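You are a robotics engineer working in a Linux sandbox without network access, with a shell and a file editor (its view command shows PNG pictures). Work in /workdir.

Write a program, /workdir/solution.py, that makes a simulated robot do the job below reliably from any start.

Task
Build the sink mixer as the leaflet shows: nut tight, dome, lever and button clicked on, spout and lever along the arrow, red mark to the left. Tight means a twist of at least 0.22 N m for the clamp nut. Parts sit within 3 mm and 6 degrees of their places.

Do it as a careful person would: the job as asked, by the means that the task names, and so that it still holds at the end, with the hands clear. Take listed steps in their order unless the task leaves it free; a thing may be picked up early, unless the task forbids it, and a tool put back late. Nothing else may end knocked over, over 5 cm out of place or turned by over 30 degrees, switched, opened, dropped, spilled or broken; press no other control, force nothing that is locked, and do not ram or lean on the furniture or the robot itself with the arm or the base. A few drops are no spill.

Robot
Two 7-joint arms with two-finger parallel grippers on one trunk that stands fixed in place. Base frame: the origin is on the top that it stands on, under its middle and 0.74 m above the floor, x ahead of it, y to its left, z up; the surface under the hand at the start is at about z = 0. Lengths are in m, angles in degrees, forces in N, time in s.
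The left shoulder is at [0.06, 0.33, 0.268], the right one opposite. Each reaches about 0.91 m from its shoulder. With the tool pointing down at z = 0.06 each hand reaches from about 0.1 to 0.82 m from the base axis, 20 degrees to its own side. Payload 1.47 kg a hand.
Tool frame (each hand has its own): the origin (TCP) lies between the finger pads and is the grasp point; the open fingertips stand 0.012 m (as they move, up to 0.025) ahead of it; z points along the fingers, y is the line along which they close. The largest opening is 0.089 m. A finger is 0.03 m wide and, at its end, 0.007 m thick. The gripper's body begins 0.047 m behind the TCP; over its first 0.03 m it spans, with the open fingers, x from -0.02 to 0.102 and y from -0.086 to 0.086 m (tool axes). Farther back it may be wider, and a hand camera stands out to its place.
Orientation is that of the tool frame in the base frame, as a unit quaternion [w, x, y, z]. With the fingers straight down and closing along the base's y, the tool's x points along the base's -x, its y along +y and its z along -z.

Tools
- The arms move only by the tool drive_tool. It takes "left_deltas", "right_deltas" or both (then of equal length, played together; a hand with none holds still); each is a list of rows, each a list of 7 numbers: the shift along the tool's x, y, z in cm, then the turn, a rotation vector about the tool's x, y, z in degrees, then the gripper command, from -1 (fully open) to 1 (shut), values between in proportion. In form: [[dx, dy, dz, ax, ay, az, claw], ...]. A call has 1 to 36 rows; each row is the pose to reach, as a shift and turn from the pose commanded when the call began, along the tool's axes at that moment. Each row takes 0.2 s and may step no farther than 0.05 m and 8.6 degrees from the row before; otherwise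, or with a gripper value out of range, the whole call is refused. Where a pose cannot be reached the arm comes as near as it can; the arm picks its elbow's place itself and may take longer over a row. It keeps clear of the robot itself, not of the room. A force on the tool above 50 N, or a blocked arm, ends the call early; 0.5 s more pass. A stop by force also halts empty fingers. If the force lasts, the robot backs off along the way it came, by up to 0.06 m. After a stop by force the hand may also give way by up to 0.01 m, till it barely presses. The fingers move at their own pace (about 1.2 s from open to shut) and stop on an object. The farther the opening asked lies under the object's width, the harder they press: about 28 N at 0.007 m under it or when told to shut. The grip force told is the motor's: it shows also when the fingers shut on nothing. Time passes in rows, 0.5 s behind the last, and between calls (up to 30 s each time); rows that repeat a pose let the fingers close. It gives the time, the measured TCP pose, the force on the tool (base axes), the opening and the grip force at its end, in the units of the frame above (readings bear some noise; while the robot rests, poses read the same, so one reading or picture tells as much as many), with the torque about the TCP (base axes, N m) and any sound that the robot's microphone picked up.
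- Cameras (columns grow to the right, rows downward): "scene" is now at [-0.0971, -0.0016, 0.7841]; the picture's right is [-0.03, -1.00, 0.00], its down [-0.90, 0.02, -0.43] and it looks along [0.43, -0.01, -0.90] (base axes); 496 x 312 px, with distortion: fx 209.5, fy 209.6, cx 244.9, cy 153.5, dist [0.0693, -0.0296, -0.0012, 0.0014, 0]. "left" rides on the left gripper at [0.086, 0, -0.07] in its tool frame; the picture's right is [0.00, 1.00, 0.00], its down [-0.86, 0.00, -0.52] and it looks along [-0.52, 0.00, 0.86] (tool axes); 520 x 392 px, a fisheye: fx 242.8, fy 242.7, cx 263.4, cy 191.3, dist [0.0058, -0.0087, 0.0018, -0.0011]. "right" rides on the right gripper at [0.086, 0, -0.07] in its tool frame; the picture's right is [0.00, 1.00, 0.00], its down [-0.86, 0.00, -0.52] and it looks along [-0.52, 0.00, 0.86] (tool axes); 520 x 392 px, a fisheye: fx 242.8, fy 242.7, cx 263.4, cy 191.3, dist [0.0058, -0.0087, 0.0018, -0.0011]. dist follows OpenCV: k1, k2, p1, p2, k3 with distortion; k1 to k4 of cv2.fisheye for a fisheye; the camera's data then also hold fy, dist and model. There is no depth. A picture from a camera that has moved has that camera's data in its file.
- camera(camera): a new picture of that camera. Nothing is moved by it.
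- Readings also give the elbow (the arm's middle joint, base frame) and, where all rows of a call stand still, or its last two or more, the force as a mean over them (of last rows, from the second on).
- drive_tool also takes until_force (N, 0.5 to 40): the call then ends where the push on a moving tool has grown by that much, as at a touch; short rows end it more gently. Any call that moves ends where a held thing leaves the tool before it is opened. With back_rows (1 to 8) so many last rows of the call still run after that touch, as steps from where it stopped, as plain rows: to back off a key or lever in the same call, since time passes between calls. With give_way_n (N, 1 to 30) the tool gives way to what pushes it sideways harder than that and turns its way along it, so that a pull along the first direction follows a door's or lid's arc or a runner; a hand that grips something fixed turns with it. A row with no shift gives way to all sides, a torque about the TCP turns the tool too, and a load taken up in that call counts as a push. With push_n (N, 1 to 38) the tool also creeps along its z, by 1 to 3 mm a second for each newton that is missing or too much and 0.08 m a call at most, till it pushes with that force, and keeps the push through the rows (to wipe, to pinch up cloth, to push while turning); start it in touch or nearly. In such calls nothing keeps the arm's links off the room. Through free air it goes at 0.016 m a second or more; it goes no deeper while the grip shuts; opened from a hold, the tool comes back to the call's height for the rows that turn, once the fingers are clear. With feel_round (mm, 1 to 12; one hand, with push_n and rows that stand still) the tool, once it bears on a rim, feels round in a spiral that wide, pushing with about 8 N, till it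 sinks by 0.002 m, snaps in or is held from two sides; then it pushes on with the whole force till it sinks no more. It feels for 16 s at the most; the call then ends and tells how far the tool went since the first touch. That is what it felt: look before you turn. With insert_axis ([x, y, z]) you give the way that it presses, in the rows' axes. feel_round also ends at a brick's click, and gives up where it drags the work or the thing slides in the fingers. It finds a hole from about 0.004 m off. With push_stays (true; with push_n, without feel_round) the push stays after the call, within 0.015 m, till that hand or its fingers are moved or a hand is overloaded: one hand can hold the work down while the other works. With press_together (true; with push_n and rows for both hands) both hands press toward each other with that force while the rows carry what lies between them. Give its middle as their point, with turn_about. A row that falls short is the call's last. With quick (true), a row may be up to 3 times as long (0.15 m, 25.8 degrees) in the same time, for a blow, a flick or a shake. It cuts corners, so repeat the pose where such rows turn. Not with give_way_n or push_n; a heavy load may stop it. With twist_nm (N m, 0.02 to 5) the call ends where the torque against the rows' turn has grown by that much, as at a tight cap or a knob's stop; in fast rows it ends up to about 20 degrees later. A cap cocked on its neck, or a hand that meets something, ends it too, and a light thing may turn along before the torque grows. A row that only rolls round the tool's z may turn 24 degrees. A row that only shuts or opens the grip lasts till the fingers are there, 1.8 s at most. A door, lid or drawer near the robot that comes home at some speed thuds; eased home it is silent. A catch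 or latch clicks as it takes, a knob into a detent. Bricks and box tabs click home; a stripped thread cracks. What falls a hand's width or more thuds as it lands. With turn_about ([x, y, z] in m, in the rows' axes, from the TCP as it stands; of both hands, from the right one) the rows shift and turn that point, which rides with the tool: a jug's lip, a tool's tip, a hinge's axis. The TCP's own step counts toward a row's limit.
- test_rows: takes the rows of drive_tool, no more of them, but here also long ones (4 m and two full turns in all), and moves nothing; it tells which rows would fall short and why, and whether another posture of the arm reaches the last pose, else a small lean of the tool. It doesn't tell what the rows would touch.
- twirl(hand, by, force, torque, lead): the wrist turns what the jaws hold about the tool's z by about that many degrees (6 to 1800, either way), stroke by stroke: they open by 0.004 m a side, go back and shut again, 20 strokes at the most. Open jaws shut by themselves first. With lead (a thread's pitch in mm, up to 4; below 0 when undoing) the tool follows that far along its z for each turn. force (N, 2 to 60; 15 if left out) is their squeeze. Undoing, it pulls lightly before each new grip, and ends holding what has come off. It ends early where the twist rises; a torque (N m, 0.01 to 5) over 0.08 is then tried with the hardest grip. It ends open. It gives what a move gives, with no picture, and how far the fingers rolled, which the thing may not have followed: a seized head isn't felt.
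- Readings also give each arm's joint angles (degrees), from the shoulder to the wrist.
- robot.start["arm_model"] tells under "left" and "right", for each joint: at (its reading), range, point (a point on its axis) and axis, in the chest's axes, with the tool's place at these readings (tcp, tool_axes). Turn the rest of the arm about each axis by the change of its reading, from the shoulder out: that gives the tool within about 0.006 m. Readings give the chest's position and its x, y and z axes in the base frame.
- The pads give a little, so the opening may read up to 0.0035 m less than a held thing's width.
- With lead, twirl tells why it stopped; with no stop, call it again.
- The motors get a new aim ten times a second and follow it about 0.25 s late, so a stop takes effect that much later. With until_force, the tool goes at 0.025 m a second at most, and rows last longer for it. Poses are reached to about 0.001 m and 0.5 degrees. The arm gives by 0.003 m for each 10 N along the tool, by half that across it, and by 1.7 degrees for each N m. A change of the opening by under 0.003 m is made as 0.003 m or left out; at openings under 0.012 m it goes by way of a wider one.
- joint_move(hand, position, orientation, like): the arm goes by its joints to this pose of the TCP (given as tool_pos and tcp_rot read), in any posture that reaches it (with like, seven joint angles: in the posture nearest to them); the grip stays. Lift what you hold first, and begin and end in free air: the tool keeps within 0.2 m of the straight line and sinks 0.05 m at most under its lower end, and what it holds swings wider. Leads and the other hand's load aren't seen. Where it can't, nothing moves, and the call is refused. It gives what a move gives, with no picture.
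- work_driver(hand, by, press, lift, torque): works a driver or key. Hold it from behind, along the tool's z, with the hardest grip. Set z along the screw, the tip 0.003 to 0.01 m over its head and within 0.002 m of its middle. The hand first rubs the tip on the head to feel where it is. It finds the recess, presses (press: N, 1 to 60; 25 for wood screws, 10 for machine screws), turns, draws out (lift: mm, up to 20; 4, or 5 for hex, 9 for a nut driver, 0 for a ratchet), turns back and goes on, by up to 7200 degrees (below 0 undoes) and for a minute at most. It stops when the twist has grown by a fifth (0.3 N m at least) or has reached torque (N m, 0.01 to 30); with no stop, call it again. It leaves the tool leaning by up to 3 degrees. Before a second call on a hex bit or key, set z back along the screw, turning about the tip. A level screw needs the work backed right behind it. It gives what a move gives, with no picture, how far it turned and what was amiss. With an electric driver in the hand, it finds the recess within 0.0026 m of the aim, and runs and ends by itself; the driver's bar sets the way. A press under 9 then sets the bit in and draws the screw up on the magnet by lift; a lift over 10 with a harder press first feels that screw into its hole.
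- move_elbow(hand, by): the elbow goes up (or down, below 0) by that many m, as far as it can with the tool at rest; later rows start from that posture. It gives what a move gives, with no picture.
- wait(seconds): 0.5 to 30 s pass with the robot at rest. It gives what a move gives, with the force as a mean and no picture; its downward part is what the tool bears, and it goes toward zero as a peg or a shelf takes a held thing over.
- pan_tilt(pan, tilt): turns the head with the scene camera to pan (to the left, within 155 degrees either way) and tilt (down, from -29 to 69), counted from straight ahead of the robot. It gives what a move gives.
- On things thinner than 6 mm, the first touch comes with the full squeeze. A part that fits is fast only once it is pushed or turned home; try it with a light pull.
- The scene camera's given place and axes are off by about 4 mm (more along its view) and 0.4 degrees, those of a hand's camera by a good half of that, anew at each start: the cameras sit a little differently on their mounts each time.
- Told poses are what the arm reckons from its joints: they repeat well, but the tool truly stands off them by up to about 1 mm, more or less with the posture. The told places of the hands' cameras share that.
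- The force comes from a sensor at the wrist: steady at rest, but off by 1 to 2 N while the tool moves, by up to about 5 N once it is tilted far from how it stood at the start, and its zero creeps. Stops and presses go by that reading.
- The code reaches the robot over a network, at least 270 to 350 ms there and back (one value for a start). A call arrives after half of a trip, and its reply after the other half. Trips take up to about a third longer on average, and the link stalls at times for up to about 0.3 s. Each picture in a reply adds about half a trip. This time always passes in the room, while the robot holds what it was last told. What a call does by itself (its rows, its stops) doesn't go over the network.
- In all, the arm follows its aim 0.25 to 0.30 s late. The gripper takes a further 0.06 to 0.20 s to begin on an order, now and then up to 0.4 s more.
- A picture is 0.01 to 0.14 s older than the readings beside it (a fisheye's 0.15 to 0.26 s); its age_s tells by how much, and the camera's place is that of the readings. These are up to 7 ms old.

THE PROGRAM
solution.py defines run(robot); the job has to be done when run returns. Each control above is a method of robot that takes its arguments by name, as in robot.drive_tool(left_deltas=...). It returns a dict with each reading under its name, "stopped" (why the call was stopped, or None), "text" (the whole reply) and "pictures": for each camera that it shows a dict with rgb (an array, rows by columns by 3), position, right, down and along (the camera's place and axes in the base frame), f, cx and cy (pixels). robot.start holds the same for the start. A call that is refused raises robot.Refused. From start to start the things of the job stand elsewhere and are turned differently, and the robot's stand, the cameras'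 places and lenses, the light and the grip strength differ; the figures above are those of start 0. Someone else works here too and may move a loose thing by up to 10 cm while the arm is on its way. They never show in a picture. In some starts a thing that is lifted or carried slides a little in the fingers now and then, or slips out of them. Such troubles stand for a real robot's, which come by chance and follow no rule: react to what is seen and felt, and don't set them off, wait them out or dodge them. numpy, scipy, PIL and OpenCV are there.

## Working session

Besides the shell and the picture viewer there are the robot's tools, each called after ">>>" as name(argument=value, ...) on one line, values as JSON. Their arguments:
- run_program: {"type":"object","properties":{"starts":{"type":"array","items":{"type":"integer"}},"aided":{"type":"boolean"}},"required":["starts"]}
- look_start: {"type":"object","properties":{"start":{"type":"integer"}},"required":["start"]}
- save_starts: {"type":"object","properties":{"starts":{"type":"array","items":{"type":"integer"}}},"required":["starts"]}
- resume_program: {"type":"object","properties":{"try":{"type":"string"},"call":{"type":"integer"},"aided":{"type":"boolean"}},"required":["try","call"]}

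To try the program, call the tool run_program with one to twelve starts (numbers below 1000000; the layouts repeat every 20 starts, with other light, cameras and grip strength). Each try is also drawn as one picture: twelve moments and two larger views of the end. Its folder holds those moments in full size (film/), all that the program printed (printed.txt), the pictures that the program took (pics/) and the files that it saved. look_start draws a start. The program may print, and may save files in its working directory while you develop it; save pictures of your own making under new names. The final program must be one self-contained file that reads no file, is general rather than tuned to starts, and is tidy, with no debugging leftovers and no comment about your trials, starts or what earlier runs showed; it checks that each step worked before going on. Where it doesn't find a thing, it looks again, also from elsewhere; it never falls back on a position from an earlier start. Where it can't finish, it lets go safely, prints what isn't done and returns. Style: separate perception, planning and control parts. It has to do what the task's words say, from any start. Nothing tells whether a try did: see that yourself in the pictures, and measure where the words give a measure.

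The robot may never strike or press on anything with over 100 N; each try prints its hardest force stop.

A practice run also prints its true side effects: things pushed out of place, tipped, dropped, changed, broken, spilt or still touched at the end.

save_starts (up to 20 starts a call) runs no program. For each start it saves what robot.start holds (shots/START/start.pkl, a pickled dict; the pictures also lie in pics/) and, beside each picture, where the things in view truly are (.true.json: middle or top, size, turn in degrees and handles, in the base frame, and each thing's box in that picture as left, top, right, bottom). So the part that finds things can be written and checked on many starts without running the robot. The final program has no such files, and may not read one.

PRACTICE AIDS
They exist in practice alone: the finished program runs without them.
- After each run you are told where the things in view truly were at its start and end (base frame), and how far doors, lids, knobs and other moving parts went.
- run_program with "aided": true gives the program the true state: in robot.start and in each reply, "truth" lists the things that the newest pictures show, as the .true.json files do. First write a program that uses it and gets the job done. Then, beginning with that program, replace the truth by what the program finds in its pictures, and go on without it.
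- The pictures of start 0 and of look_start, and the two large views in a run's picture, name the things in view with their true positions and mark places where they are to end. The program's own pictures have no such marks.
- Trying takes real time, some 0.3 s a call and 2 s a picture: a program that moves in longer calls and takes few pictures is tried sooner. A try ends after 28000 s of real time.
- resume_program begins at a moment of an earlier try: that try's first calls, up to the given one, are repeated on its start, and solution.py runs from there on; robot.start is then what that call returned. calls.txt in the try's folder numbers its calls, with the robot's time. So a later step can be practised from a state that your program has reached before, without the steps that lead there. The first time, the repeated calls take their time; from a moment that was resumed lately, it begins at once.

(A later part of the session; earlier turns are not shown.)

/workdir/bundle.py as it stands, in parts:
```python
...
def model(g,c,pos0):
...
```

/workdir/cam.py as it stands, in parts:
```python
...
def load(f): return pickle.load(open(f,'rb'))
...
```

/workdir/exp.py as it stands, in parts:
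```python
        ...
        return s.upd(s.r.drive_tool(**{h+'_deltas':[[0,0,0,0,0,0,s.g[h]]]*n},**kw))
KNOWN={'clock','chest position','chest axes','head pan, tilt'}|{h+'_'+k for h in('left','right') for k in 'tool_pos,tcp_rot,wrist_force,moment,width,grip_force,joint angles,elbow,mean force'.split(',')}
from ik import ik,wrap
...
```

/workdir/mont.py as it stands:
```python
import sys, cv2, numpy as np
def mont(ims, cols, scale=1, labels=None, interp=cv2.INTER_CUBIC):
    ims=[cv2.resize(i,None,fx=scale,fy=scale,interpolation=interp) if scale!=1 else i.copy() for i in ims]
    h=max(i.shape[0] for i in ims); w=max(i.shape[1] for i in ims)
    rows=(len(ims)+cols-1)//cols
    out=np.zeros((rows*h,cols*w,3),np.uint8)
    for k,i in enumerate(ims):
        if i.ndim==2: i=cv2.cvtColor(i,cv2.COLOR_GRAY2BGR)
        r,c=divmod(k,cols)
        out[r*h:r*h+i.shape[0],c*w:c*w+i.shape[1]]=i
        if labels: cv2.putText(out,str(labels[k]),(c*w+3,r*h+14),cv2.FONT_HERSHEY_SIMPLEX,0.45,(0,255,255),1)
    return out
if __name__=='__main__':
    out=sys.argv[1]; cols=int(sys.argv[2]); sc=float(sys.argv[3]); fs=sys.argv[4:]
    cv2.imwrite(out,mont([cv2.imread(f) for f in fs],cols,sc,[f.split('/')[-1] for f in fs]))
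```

View /workdir/v/m.png

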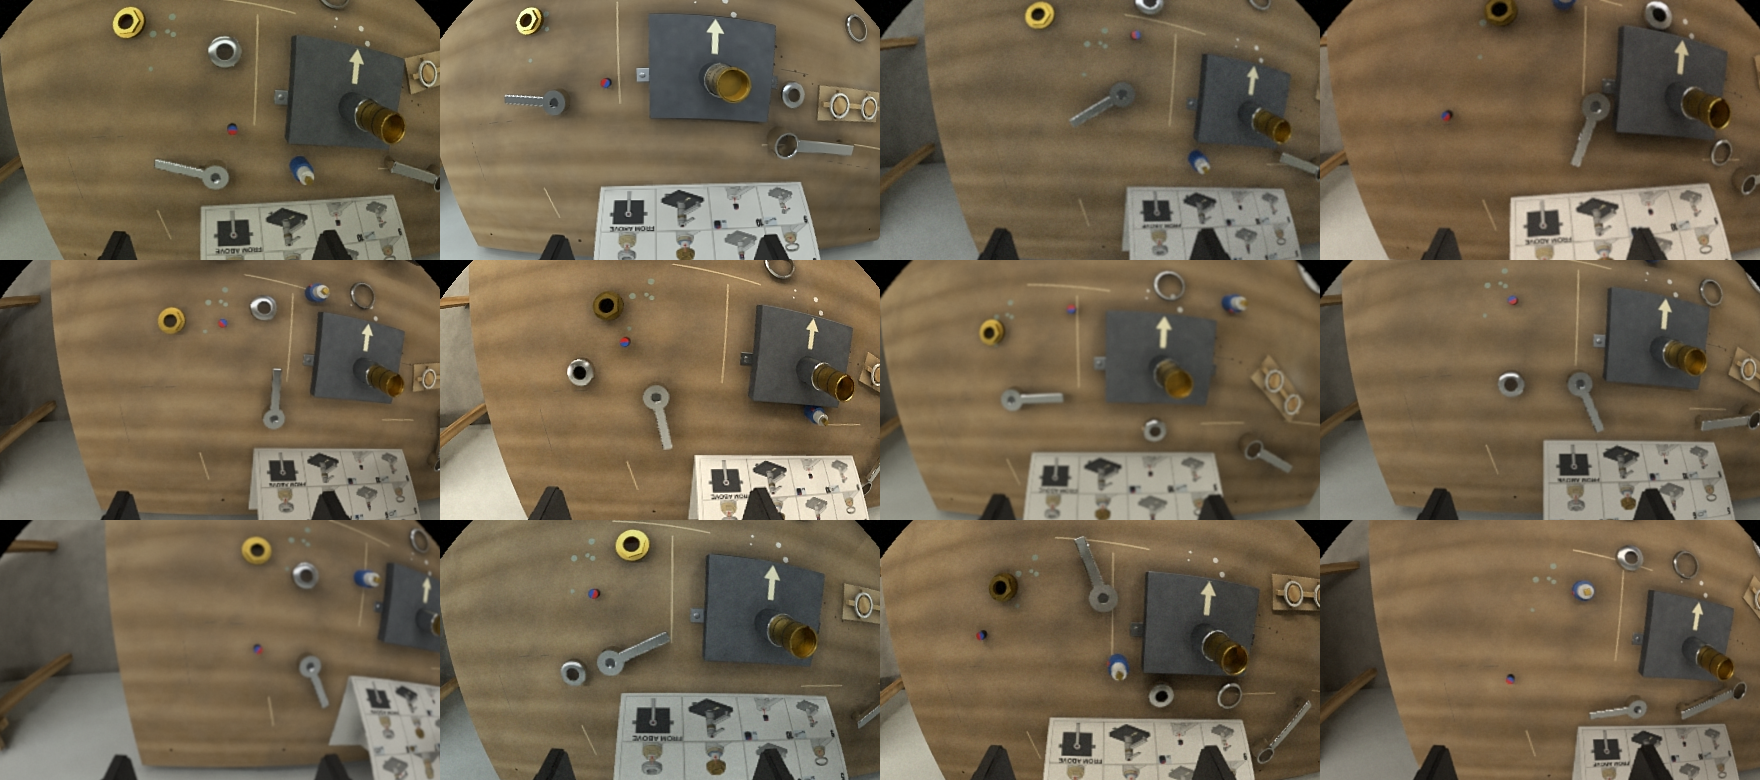

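```bash
mkdir -p /workdir/src /workdir/old; cd /workdir; cat > src/a_head.py <<'EOF'
"""Builds the sink mixer of the leaflet with two arms and their hand cameras.

Geometry     poses, simple solids, and the models of the parts and of the hand
Perception   finds and measures those models in the hand cameras' pictures
Planning     arm postures, grasps and paths
Control      moves that are checked by force, sound and sight
The job      the leaflet's steps, one after the other

Poses are 4 x 4 matrices in the base frame. Lengths are in metres, angles in degrees;
only the models are written in millimetres.
"""
from dataclasses import dataclass, field, replace
from functools import cached_property

import cv2
import numpy as np
from scipy.optimize import least_squares
from scipy.spatial.transform import Rotation

MM = 0.001
HANDS = ("left", "right")


class Trouble(Exception):
    """A step did not go as it should."""


EOF
cat > src/b_geometry.py <<'EOF'
# ======================================================================================
# Geometry
# ======================================================================================

def spin(axis, degrees):
    """The rotation matrix about a named axis; for an array of angles, a stack of them."""
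    angle = np.radians(np.asarray(degrees, float))
    i, j = {"x": (1, 2), "y": (2, 0), "z": (0, 1)}[axis]
    matrix = np.zeros(angle.shape + (3, 3))
    matrix[..., 3 - i - j, 3 - i - j] = 1
    matrix[..., i, i] = matrix[..., j, j] = np.cos(angle)
    matrix[..., j, i], matrix[..., i, j] = np.sin(angle), -np.sin(angle)
    return matrix


def make_pose(position=(0, 0, 0), axes=np.eye(3)):
    pose = np.eye(4)
    pose[:3, :3], pose[:3, 3] = axes, position
    return pose


def nudge(change):
    """The pose for a shift in millimetres followed by a rotation vector in degrees."""
    change = np.asarray(change, float)
    return make_pose(change[:3] * MM, cv2.Rodrigues(np.radians(change[3:]))[0])


def offset(pose, other):
    """The change, as nudge takes it, that leads from one pose to the other."""
    step = invert(pose) @ other
    return np.r_[step[:3, 3] / MM, Rotation.from_matrix(step[:3, :3]).as_rotvec(degrees=True)]


def invert(pose):
    return make_pose(-pose[:3, :3].T @ pose[:3, 3], pose[:3, :3].T)


def apply(pose, points):
    return points @ pose[:3, :3].T + pose[:3, 3]


def shifted(pose, shift):
    return make_pose(shift) @ pose


def raised(pose, height):
    return shifted(pose, (0, 0, height))


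def turned(pose, degrees):
    """The pose turned about the vertical through its origin."""
    return make_pose(pose[:3, 3], spin("z", degrees) @ pose[:3, :3])


def heading(vector):
    return float(np.degrees(np.arctan2(vector[1], vector[0])))


def tilt(pose):
    return float(np.degrees(np.arccos(np.clip(pose[2, 2], -1, 1))))


def wrap(degrees):
    return (np.asarray(degrees) + 180) % 360 - 180


def norm(vectors):
    return np.linalg.norm(vectors, axis=-1)


def ramp(value, low, high):
    return np.clip((value - low) / (high - low), 0, 1)


def spread(low, high, step):
    """Evenly spaced values between two ends, about a step apart."""
    count = max(1, round((high - low) / step))
    return low + (np.arange(count) + 0.5) * (high - low) / count


def line(start, end, step):
    """Rows of a point and the line's direction."""
    length = norm(end - start)
    way = (end - start) / length
    return np.array([[*(start + way * s), *way] for s in spread(0, length, step)])


def circle(radius, height, step):
    """Rows of a point and the circle's direction there."""
    angle = spread(0, 2 * np.pi, min(step / radius, 0.4))
    cos, sin, zero = np.cos(angle), np.sin(angle), 0 * angle
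    return np.c_[radius * cos, radius * sin, zero + height, -sin, cos, zero]


def passage(normals, limits, starts, ways):
    """Between which fractions of their ways rays run behind all the given planes."""
    speed = ways @ normals.T + 1e-12
    reach = (limits - starts @ normals.T) / speed
    return np.where(speed < 0, reach, 0).max(1).clip(0), np.where(speed > 0, reach, 1).min(1).clip(None, 1)


class Prism:
    """An upright prism over a convex outline whose corners run anticlockwise."""

    def __init__(self, paint, corners, bottom, top):
        self.paint, self.bottom, self.top = paint, bottom * MM, top * MM
        self.corners = np.array(corners, float) * MM
        sides = np.roll(self.corners, -1, 0) - self.corners
        outward = np.c_[sides[:, 1], -sides[:, 0]] / norm(sides)[:, None]
        self.normals = np.r_[np.c_[outward, 0 * outward[:, 0]], [[0, 0, 1], [0, 0, -1]]]
        self.limits = np.r_[(outward * self.corners).sum(1), self.top, -self.bottom]

    def distance(self, points):
        return (points @ self.normals.T - self.limits).max(1)

    def blocks(self, starts, ways):
        enter, leave = passage(self.normals, self.limits - 0.2 * MM, starts, ways)
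        return enter < leave

    def edges(self, eye, step):
        low, high = (np.c_[self.corners, np.full(len(self.corners), z)] for z in (self.bottom, self.top))
        pairs = list(zip(high, np.roll(high, -1, 0)))
        if self.top - self.bottom > MM:
            pairs += [*zip(low, np.roll(low, -1, 0)), *zip(low, high)]
        return np.concatenate([line(a, b, step) for a, b in pairs])

    def skin(self, step):
        """Rows of a point on the surface and the outward direction there."""
        (x0, y0), (x1, y1) = self.corners.min(0), self.corners.max(0)
        cap = np.array([[x, y, self.top] for x in spread(x0, x1, step) for y in spread(y0, y1, step)])
        cap = cap[self.distance(cap) < 1e-6]
        faces = [(cap, (0, 0, 1)), (cap - (0, 0, self.top - self.bottom), (0, 0, -1))]
        for a, b, normal in zip(self.corners, np.roll(self.corners, -1, 0), self.normals):
            faces += [(line(np.r_[a, z], np.r_[b, z], step)[:, :3], normal)
                      for z in spread(self.bottom, self.top, step)]
        return np.concatenate([np.c_[points, np.tile(normal, (len(points), 1))] for points, normal in faces])


def box(paint, x0, x1, y0, y1, bottom, top):
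    return Prism(paint, [(x0, y0), (x1, y0), (x1, y1), (x0, y1)], bottom, top)


def fan(paint, radius, angles, bottom, top):
    angles = np.radians(angles)
    return Prism(paint, radius * np.c_[np.cos(angles), np.sin(angles)], bottom, top)


class Tube:
    """An upright tube; with an inner radius of zero, a rod."""

    def __init__(self, paint, inner, outer, bottom, top, x=0, y=0):
        self.paint, self.centre = paint, np.array([x, y, 0]) * MM
        self.inner, self.outer, self.bottom, self.top = inner * MM, outer * MM, bottom * MM, top * MM

    def distance(self, points):
        radius, z = norm((points - self.centre)[:, :2]), points[:, 2]
        bore = self.inner - radius if self.inner else radius - self.outer
        return np.max([radius - self.outer, bore, z - self.top, self.bottom - z], 0)

    def blocks(self, starts, ways):
        slab = np.array([[0, 0, 1.0], [0, 0, -1.0]]), np.array([self.top, -self.bottom]) - 0.2 * MM
        enter, leave = passage(*slab, starts, ways)
        start, way = (starts - self.centre)[:, :2], ways[:, :2]
        nearest = np.clip(-(start * way).sum(1) / ((way * way).sum(1) + 1e-12), enter, leave)
        near, first, last = (norm(start + way * t[:, None]) for t in (nearest, enter, leave))
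        return (enter < leave) & (near < self.outer - 0.2 * MM) & (np.maximum(first, last) > self.inner + 0.2 * MM)

    def edges(self, eye, step):
        rows = [circle(r, z, step) for r in (self.inner, self.outer) if r for z in (self.bottom, self.top)]
        towards = (eye - self.centre)[:2]
        if self.top - self.bottom > 4 * MM and norm(towards) > self.outer:
            half = np.degrees(np.arccos(self.outer / norm(towards)))
            for angle in heading(towards) + np.array([half, -half]):
                foot = spin("z", angle)[:, 0] * self.outer
                rows.append(line(foot + (0, 0, self.bottom), foot + (0, 0, self.top), step))
        return np.concatenate(rows) + np.r_[self.centre, 0, 0, 0]

    def skin(self, step):
        rows = []
        for r in spread(self.inner, self.outer, step):
            for z, up in ((self.top, 1), (self.bottom, -1)):
                rows.append(circle(r, z, step) * (1, 1, 1, 0, 0, 0) + (0, 0, 0, 0, 0, up))
        for z in spread(self.bottom, self.top, step):
            points = circle(self.outer, z, step)[:, :3]
            rows.append(np.c_[points, points * (1, 1, 0) / self.outer])
        return np.concatenate(rows) + np.r_[self.centre, 0, 0, 0]


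@dataclass(eq=False)
class Model:
    """A rigid thing made of solids; step is the spacing of the samples taken on it."""
    name: str
    solids: list
    step: float = 2.5 * MM
    round: bool = False

    def distance(self, points):
        return np.min([solid.distance(points) for solid in self.solids], 0)

    def edges(self, eye):
        """Creases and outlines, without the seams between solids of one paint."""
        rows = []
        for solid in self.solids:
            edges = solid.edges(eye, self.step)
            for other in self.solids:
                if other is not solid and other.paint == solid.paint:
                    edges = edges[other.distance(edges[:, :3]) > 0.1 * MM]
            rows.append(edges)
        return np.concatenate(rows)

    @cached_property
    def skin(self):
        """Surface points, their outward directions and their paints."""
        rows = [solid.skin(1.5 * self.step) for solid in self.solids]
        paints = np.concatenate([[solid.paint] * len(r) for solid, r in zip(self.solids, rows)])
        rows = np.concatenate(rows)
        outside = self.distance(rows[:, :3] + 0.1 * MM * rows[:, 3:]) > 0
        return rows[outside, :3], rows[outside, 3:], paints[outside]

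    @cached_property
    def points(self):
        return np.r_[self.skin[0], self.edges(np.zeros(3))[:, :3]]


@dataclass(eq=False)
class Thing:
    """A model at a pose."""
    model: Model
    pose: np.ndarray

    @property
    def position(self):
        return self.pose[:3, 3]

    @property
    def points(self):
        return apply(self.pose, self.model.points)

    def distance(self, points):
        return self.model.distance(apply(invert(self.pose), points))

    def hides(self, points, eye):
        back = invert(self.pose)
        starts = apply(back, points)
        ways = apply(back, eye) - starts
        return np.any([solid.blocks(starts, ways) for solid in self.model.solids], 0)


# Each model stands on its z = 0 and has the arrow's direction, once built in, as its x.
BODY = Model("body", [
    box("plate", -69.5, 100, -100, 100, 0, 30),
    box("cream", 38.3, 72.1, -4.9, 4.9, 30, 30.2),
    Prism("cream", [(72.1, -14.2), (95.4, 0), (72.1, 14.2)], 30, 30.2),
    Tube("chrome", 0, 23.5, 30, 85.5),
    Tube("brass", 18, 20.7, 85.5, 145.6),
    Tube("black", 20, 20.8, 95, 97.6),
    Tube("black", 20, 20.8, 123.3, 125.9)], step=4 * MM)
PLATE_TABS = Model("tabs", [box("chrome", 1, 29, y, y + 18, 0, 6) for y in (100, -118)])
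BASE_RING = Model("base ring", [Tube("chrome", 24.3, 29, 0, 7), Tube("chrome", 24.3, 27.5, 7, 10)], round=True)
SLIP_RING = Model("slip ring", [Tube("white", 21.3, 25.2, 0, 5)], round=True)
SPOUT = Model("spout", [
    Tube("chrome", 21.3, 25.2, 0, 42),
    box("chrome", 22, 172, -12, 12, 22, 38),
    Tube("chrome", 0, 9.5, 0, 22, x=158)], step=3 * MM)
CARTRIDGE = Model("cartridge", [
    Tube("blue", 0, 17.5, 0, 30),
    Tube("white", 0, 12.2, 30, 54),
    box("brass", -5, 5, -5, 5, 54, 66),
    box("red", 17, 20.5, -3, 3, 19, 30)], step=2 * MM)
NUT = Model("nut", [
    Tube("brass", 21, 25, 0, 7),
    Tube("brass", 12.75, 25, 7, 13),
    Tube("brass", 12.75, 19.3, 13, 22)], round=True)
DOME = Model("dome", [
    Tube("chrome", 22, 25, 0, 11),
    Tube("chrome", 12.8, 22, 11, 16.5)], round=True)
LEVER = Model("lever", [
    Tube("chrome", 0, 22, 0, 20),
    Tube("chrome", 8.6, 22, 20, 27),
    box("chrome", 20, 105, -8, 8, 18, 26)])
BUTTON = Model("button", [
    Tube("black", 0, 8, 0, 16),
    fan("red", 7.4, np.linspace(180, 360, 7), 16, 16.2),
    fan("blue", 7.4, np.linspace(0, 180, 7), 16, 16.2)], step=1.2 * MM)


def fingertip(opening):
    """How far the fingertips stand ahead of the TCP; they swing on parallel links."""
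    return float(np.sqrt(0.055 ** 2 - (opening / 2 - 0.0089) ** 2) - 0.0298)


def finger_solids(opening):
    """Pads, their backs and their links, in the tool frame."""
    gap, tip = opening / 2 / MM, fingertip(opening) / MM
    sizes = [(15, gap, gap + 7, tip - 45, tip), (15, gap, gap + 13, tip - 45, tip - 17),
             (18, gap + 4, gap + 28, -60, tip - 34), (18, gap + 4, gap + 42, -60, tip - 55)]
    return [box("black", -x, x, *sorted((side * y0, side * y1)), z0, z1)
            for x, y0, y1, z0, z1 in sizes for side in (1, -1)]


EOF
cat > build.py <<'EOF'
import glob,sys
src=''.join(open(f).read() for f in sorted(glob.glob('/workdir/src/*.py')))
open('/workdir/core.py','w').write(src.rstrip()+'\n')
EOF
cat > src/c_perception.py <<'EOF'
# ======================================================================================
# Perception
# ======================================================================================

HOUSING_ROW = 332       # below this row a hand camera sees only its own gripper's white housing
LENS_RADIUS = 245       # pixels of the fisheye's image circle that are used


def camera_pose(picture):
    axes = np.column_stack([picture["right"], picture["down"], picture["along"]])
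    return make_pose(picture["position"], Rotation.from_matrix(axes).as_matrix())


@dataclass(eq=False)
class Camera:
    """How a hand camera sits: as told in the tool frame, and its measured departure from that."""
    mount: np.ndarray
    error: np.ndarray = field(default_factory=lambda: np.zeros(6))


def paint_maps(colour):
    """For each paint, how much each pixel of a white-balanced picture looks like it."""
    red, green, blue = np.moveaxis(np.log(colour + 0.03), -1, 0)
    cool, light = blue - red, colour.mean(-1)
    grey = ramp(cool, -0.30, -0.14) * ramp(cool, 0.5, 0.25)
    return {"chrome": grey * ramp(light, 0.2, 0.4), "white": grey * ramp(light, 0.4, 0.7),
            "plate": grey * ramp(light, 0.8, 0.6), "cream": ramp(light, 0.6, 0.9),
            "black": ramp(light, 0.35, 0.2), "brass": ramp(green - blue, 0.4, 0.65),
            "blue": ramp(cool, 0.2, 0.6), "red": ramp(red - green, 0.3, 0.6)}


def lookup(image, pixels):
    flat = pixels.reshape(-1, pixels.shape[-2], 2).astype(np.float32)
    return cv2.remap(image, flat, None, cv2.INTER_LINEAR).reshape(pixels.shape[:-1] + image.shape[2:])


def gradients(colour):
    smooth = cv2.GaussianBlur(np.sqrt(colour), (0, 0), 0.6)
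    return [cv2.Sobel(smooth, cv2.CV_32F, *order, scale=1 / 8) for order in ((1, 0), (0, 1))]


class View:
    """One picture of a hand camera, with the fingers that stand in it."""

    def __init__(self, picture, camera, opening):
        self.camera, self.told = camera, camera_pose(picture)
        self.tool = self.told @ invert(camera.mount)
        self.fingers = Thing(Model("fingers", finger_solids(opening), step=8 * MM), self.tool)
        self.focal = np.array([picture["f"], picture["fy"]])
        self.centre = np.array([picture["cx"], picture["cy"]])
        self.distortion = np.r_[1, picture["dist"]][::-1]
        rgb = np.asarray(picture["rgb"], np.float32)
        white = np.median(rgb[HOUSING_ROW + 20:, 220:300], (0, 1))
        self.colour = rgb / (white * np.sqrt(170 / white.mean())).astype(np.float32)
        self.gradients = gradients(self.colour)

    @property
    def pose(self):
        return self.told @ nudge(self.camera.error)

    def project(self, points):
        seen = apply(invert(self.pose), points)
        radius = norm(seen[..., :2]) + 1e-12
        angle = np.arctan2(radius, seen[..., 2])
        scale = angle * np.polyval(self.distortion, angle ** 2) / radius
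        return self.centre + self.focal * seen[..., :2] * scale[..., None]

    def frames(self, pixels):
        return (norm(pixels - self.centre) < LENS_RADIUS) & (pixels[..., 1] > 4) & (pixels[..., 1] < HOUSING_ROW)

    def sees(self, points, things):
        hidden = [thing.hides(points, self.pose[:3, 3]) for thing in (self.fingers, *things)]
        return self.frames(self.project(points)) & ~np.any(hidden, 0)

    def edges(self, thing, others):
        """The thing's visible edge samples, in its own frame."""
        edges = thing.model.edges(apply(invert(thing.pose), self.pose[:3, 3]))
        return edges[self.sees(apply(thing.pose, edges[:, :3]), (thing, *others))]

    def trace(self, pose, edges):
        """Where edge samples fall in the picture, and the direction across them there."""
        pixels = self.project(apply(pose, edges[:, :3]))
        along = self.project(apply(pose, edges[:, :3] + 0.1 * MM * edges[:, 3:])) - pixels
        return pixels, along[..., ::-1] * (-1, 1) / norm(along)[..., None]

    def contrast(self, pixels, across):
        """How fast the colour changes at the pixels in the given directions."""
        dx, dy = (lookup(image, pixels) for image in self.gradients)
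        return norm(dx * across[..., :1] + dy * across[..., 1:])


EOF
python3 build.py
cat > dv.py <<'EOF'
"dev helpers"
import json,glob,os,pickle
from core import *
from mont import mont
np.set_printoptions(precision=2,suppress=True,linewidth=170)
MOUNT=make_pose([0.086,0,-0.07],Rotation.from_matrix(np.array([[0,1,0],[-0.8557,0,-0.5175],[-0.5175,0,0.8557]]).T).as_matrix())
def loadpic(f):
    if f.endswith('.pkl'): return pickle.load(open(f,'rb'))
    c=json.load(open(f[:-4]+'.json')); c['rgb']=cv2.imread(f)[:,:,::-1].copy(); return c
def canvas(v,centre=None,half=90,scale=4,g=1.0):
    im=np.clip(v.colour[...,::-1]*170*g,0,255).astype(np.uint8)
    if centre is None: o=np.zeros(2); size=(im.shape[1]*scale,im.shape[0]*scale)
    else: o=v.project(np.array(centre,float))-half; size=(2*half*scale,)*2
    A=np.array([[scale,0,-o[0]*scale],[0,scale,-o[1]*scale]],float)
    return cv2.warpAffine(im,A,tuple(int(s) for s in size),flags=cv2.INTER_CUBIC),lambda p:(p-o)*scale
def dots(im,P,col,r=1):
    for p in P:
        if np.all(np.abs(p)<1e4): cv2.circle(im,(int(p[0]*16),int(p[1]*16)),int(r*16),col,-1,cv2.LINE_AA,4)
def overlay(v,things,centre=None,half=90,scale=4,fingers=False,g=1.0,others=()):
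    im,f=canvas(v,centre,half,scale,g)
    for t in things:
        e=v.edges(t,[o for o in list(things)+list(others) if o is not t])
        if len(e): dots(im,f(v.trace(t.pose,e)[0]),(0,255,0))
    if fingers:
        t=Thing(Model('f',v.fingers.model.solids,1.5*MM),v.tool); e=v.edges(t,[]); dots(im,f(v.trace(t.pose,e)[0]),(255,0,255))
    return im
def at(x,y,z=0,yaw=0): return make_pose((x,y,z),spin('z',yaw))
EOF
python3 - <<'EOF'
from dv import *
L=Camera(MOUNT,np.array([2.0,0.6,-6.7,-0.17,-0.17,0.35])); R=Camera(MOUNT,np.array([-2.6,0.25,1.0,-0.3,-0.36,0.6]))
B=at(0.3597,0.0503,0,179.5); body=Thing(BODY,B)
ims=[]
for f,c,w,ts in [('runs/015_start0/base_done.pkl',L,0.07,[body]),('runs/015_start0/base_above.pkl',L,0.058,[body,Thing(BASE_RING,at(0.36,0.051,0.152))]),('runs/021_start0/cart_above.pkl',R,0.0244,[Thing(CARTRIDGE,at(0.361,0.05,0.153,179))]),('runs/006_start0/right00.pkl',R,0.0887,[body])]:
    v=View(loadpic(f),c,w); print(v.colour[360,260]); ims.append(overlay(v,ts,apply(v.tool,np.array([0,0,0.02])),160,3,True)[::-1,::-1])
cv2.imwrite('v/m.png',mont(ims,2))
EOF
```

```text
[0.91 0.91 0.91]
[0.91 0.91 0.9 ]
[0.62 0.58 0.52]
[0.59 0.56 0.52]
```

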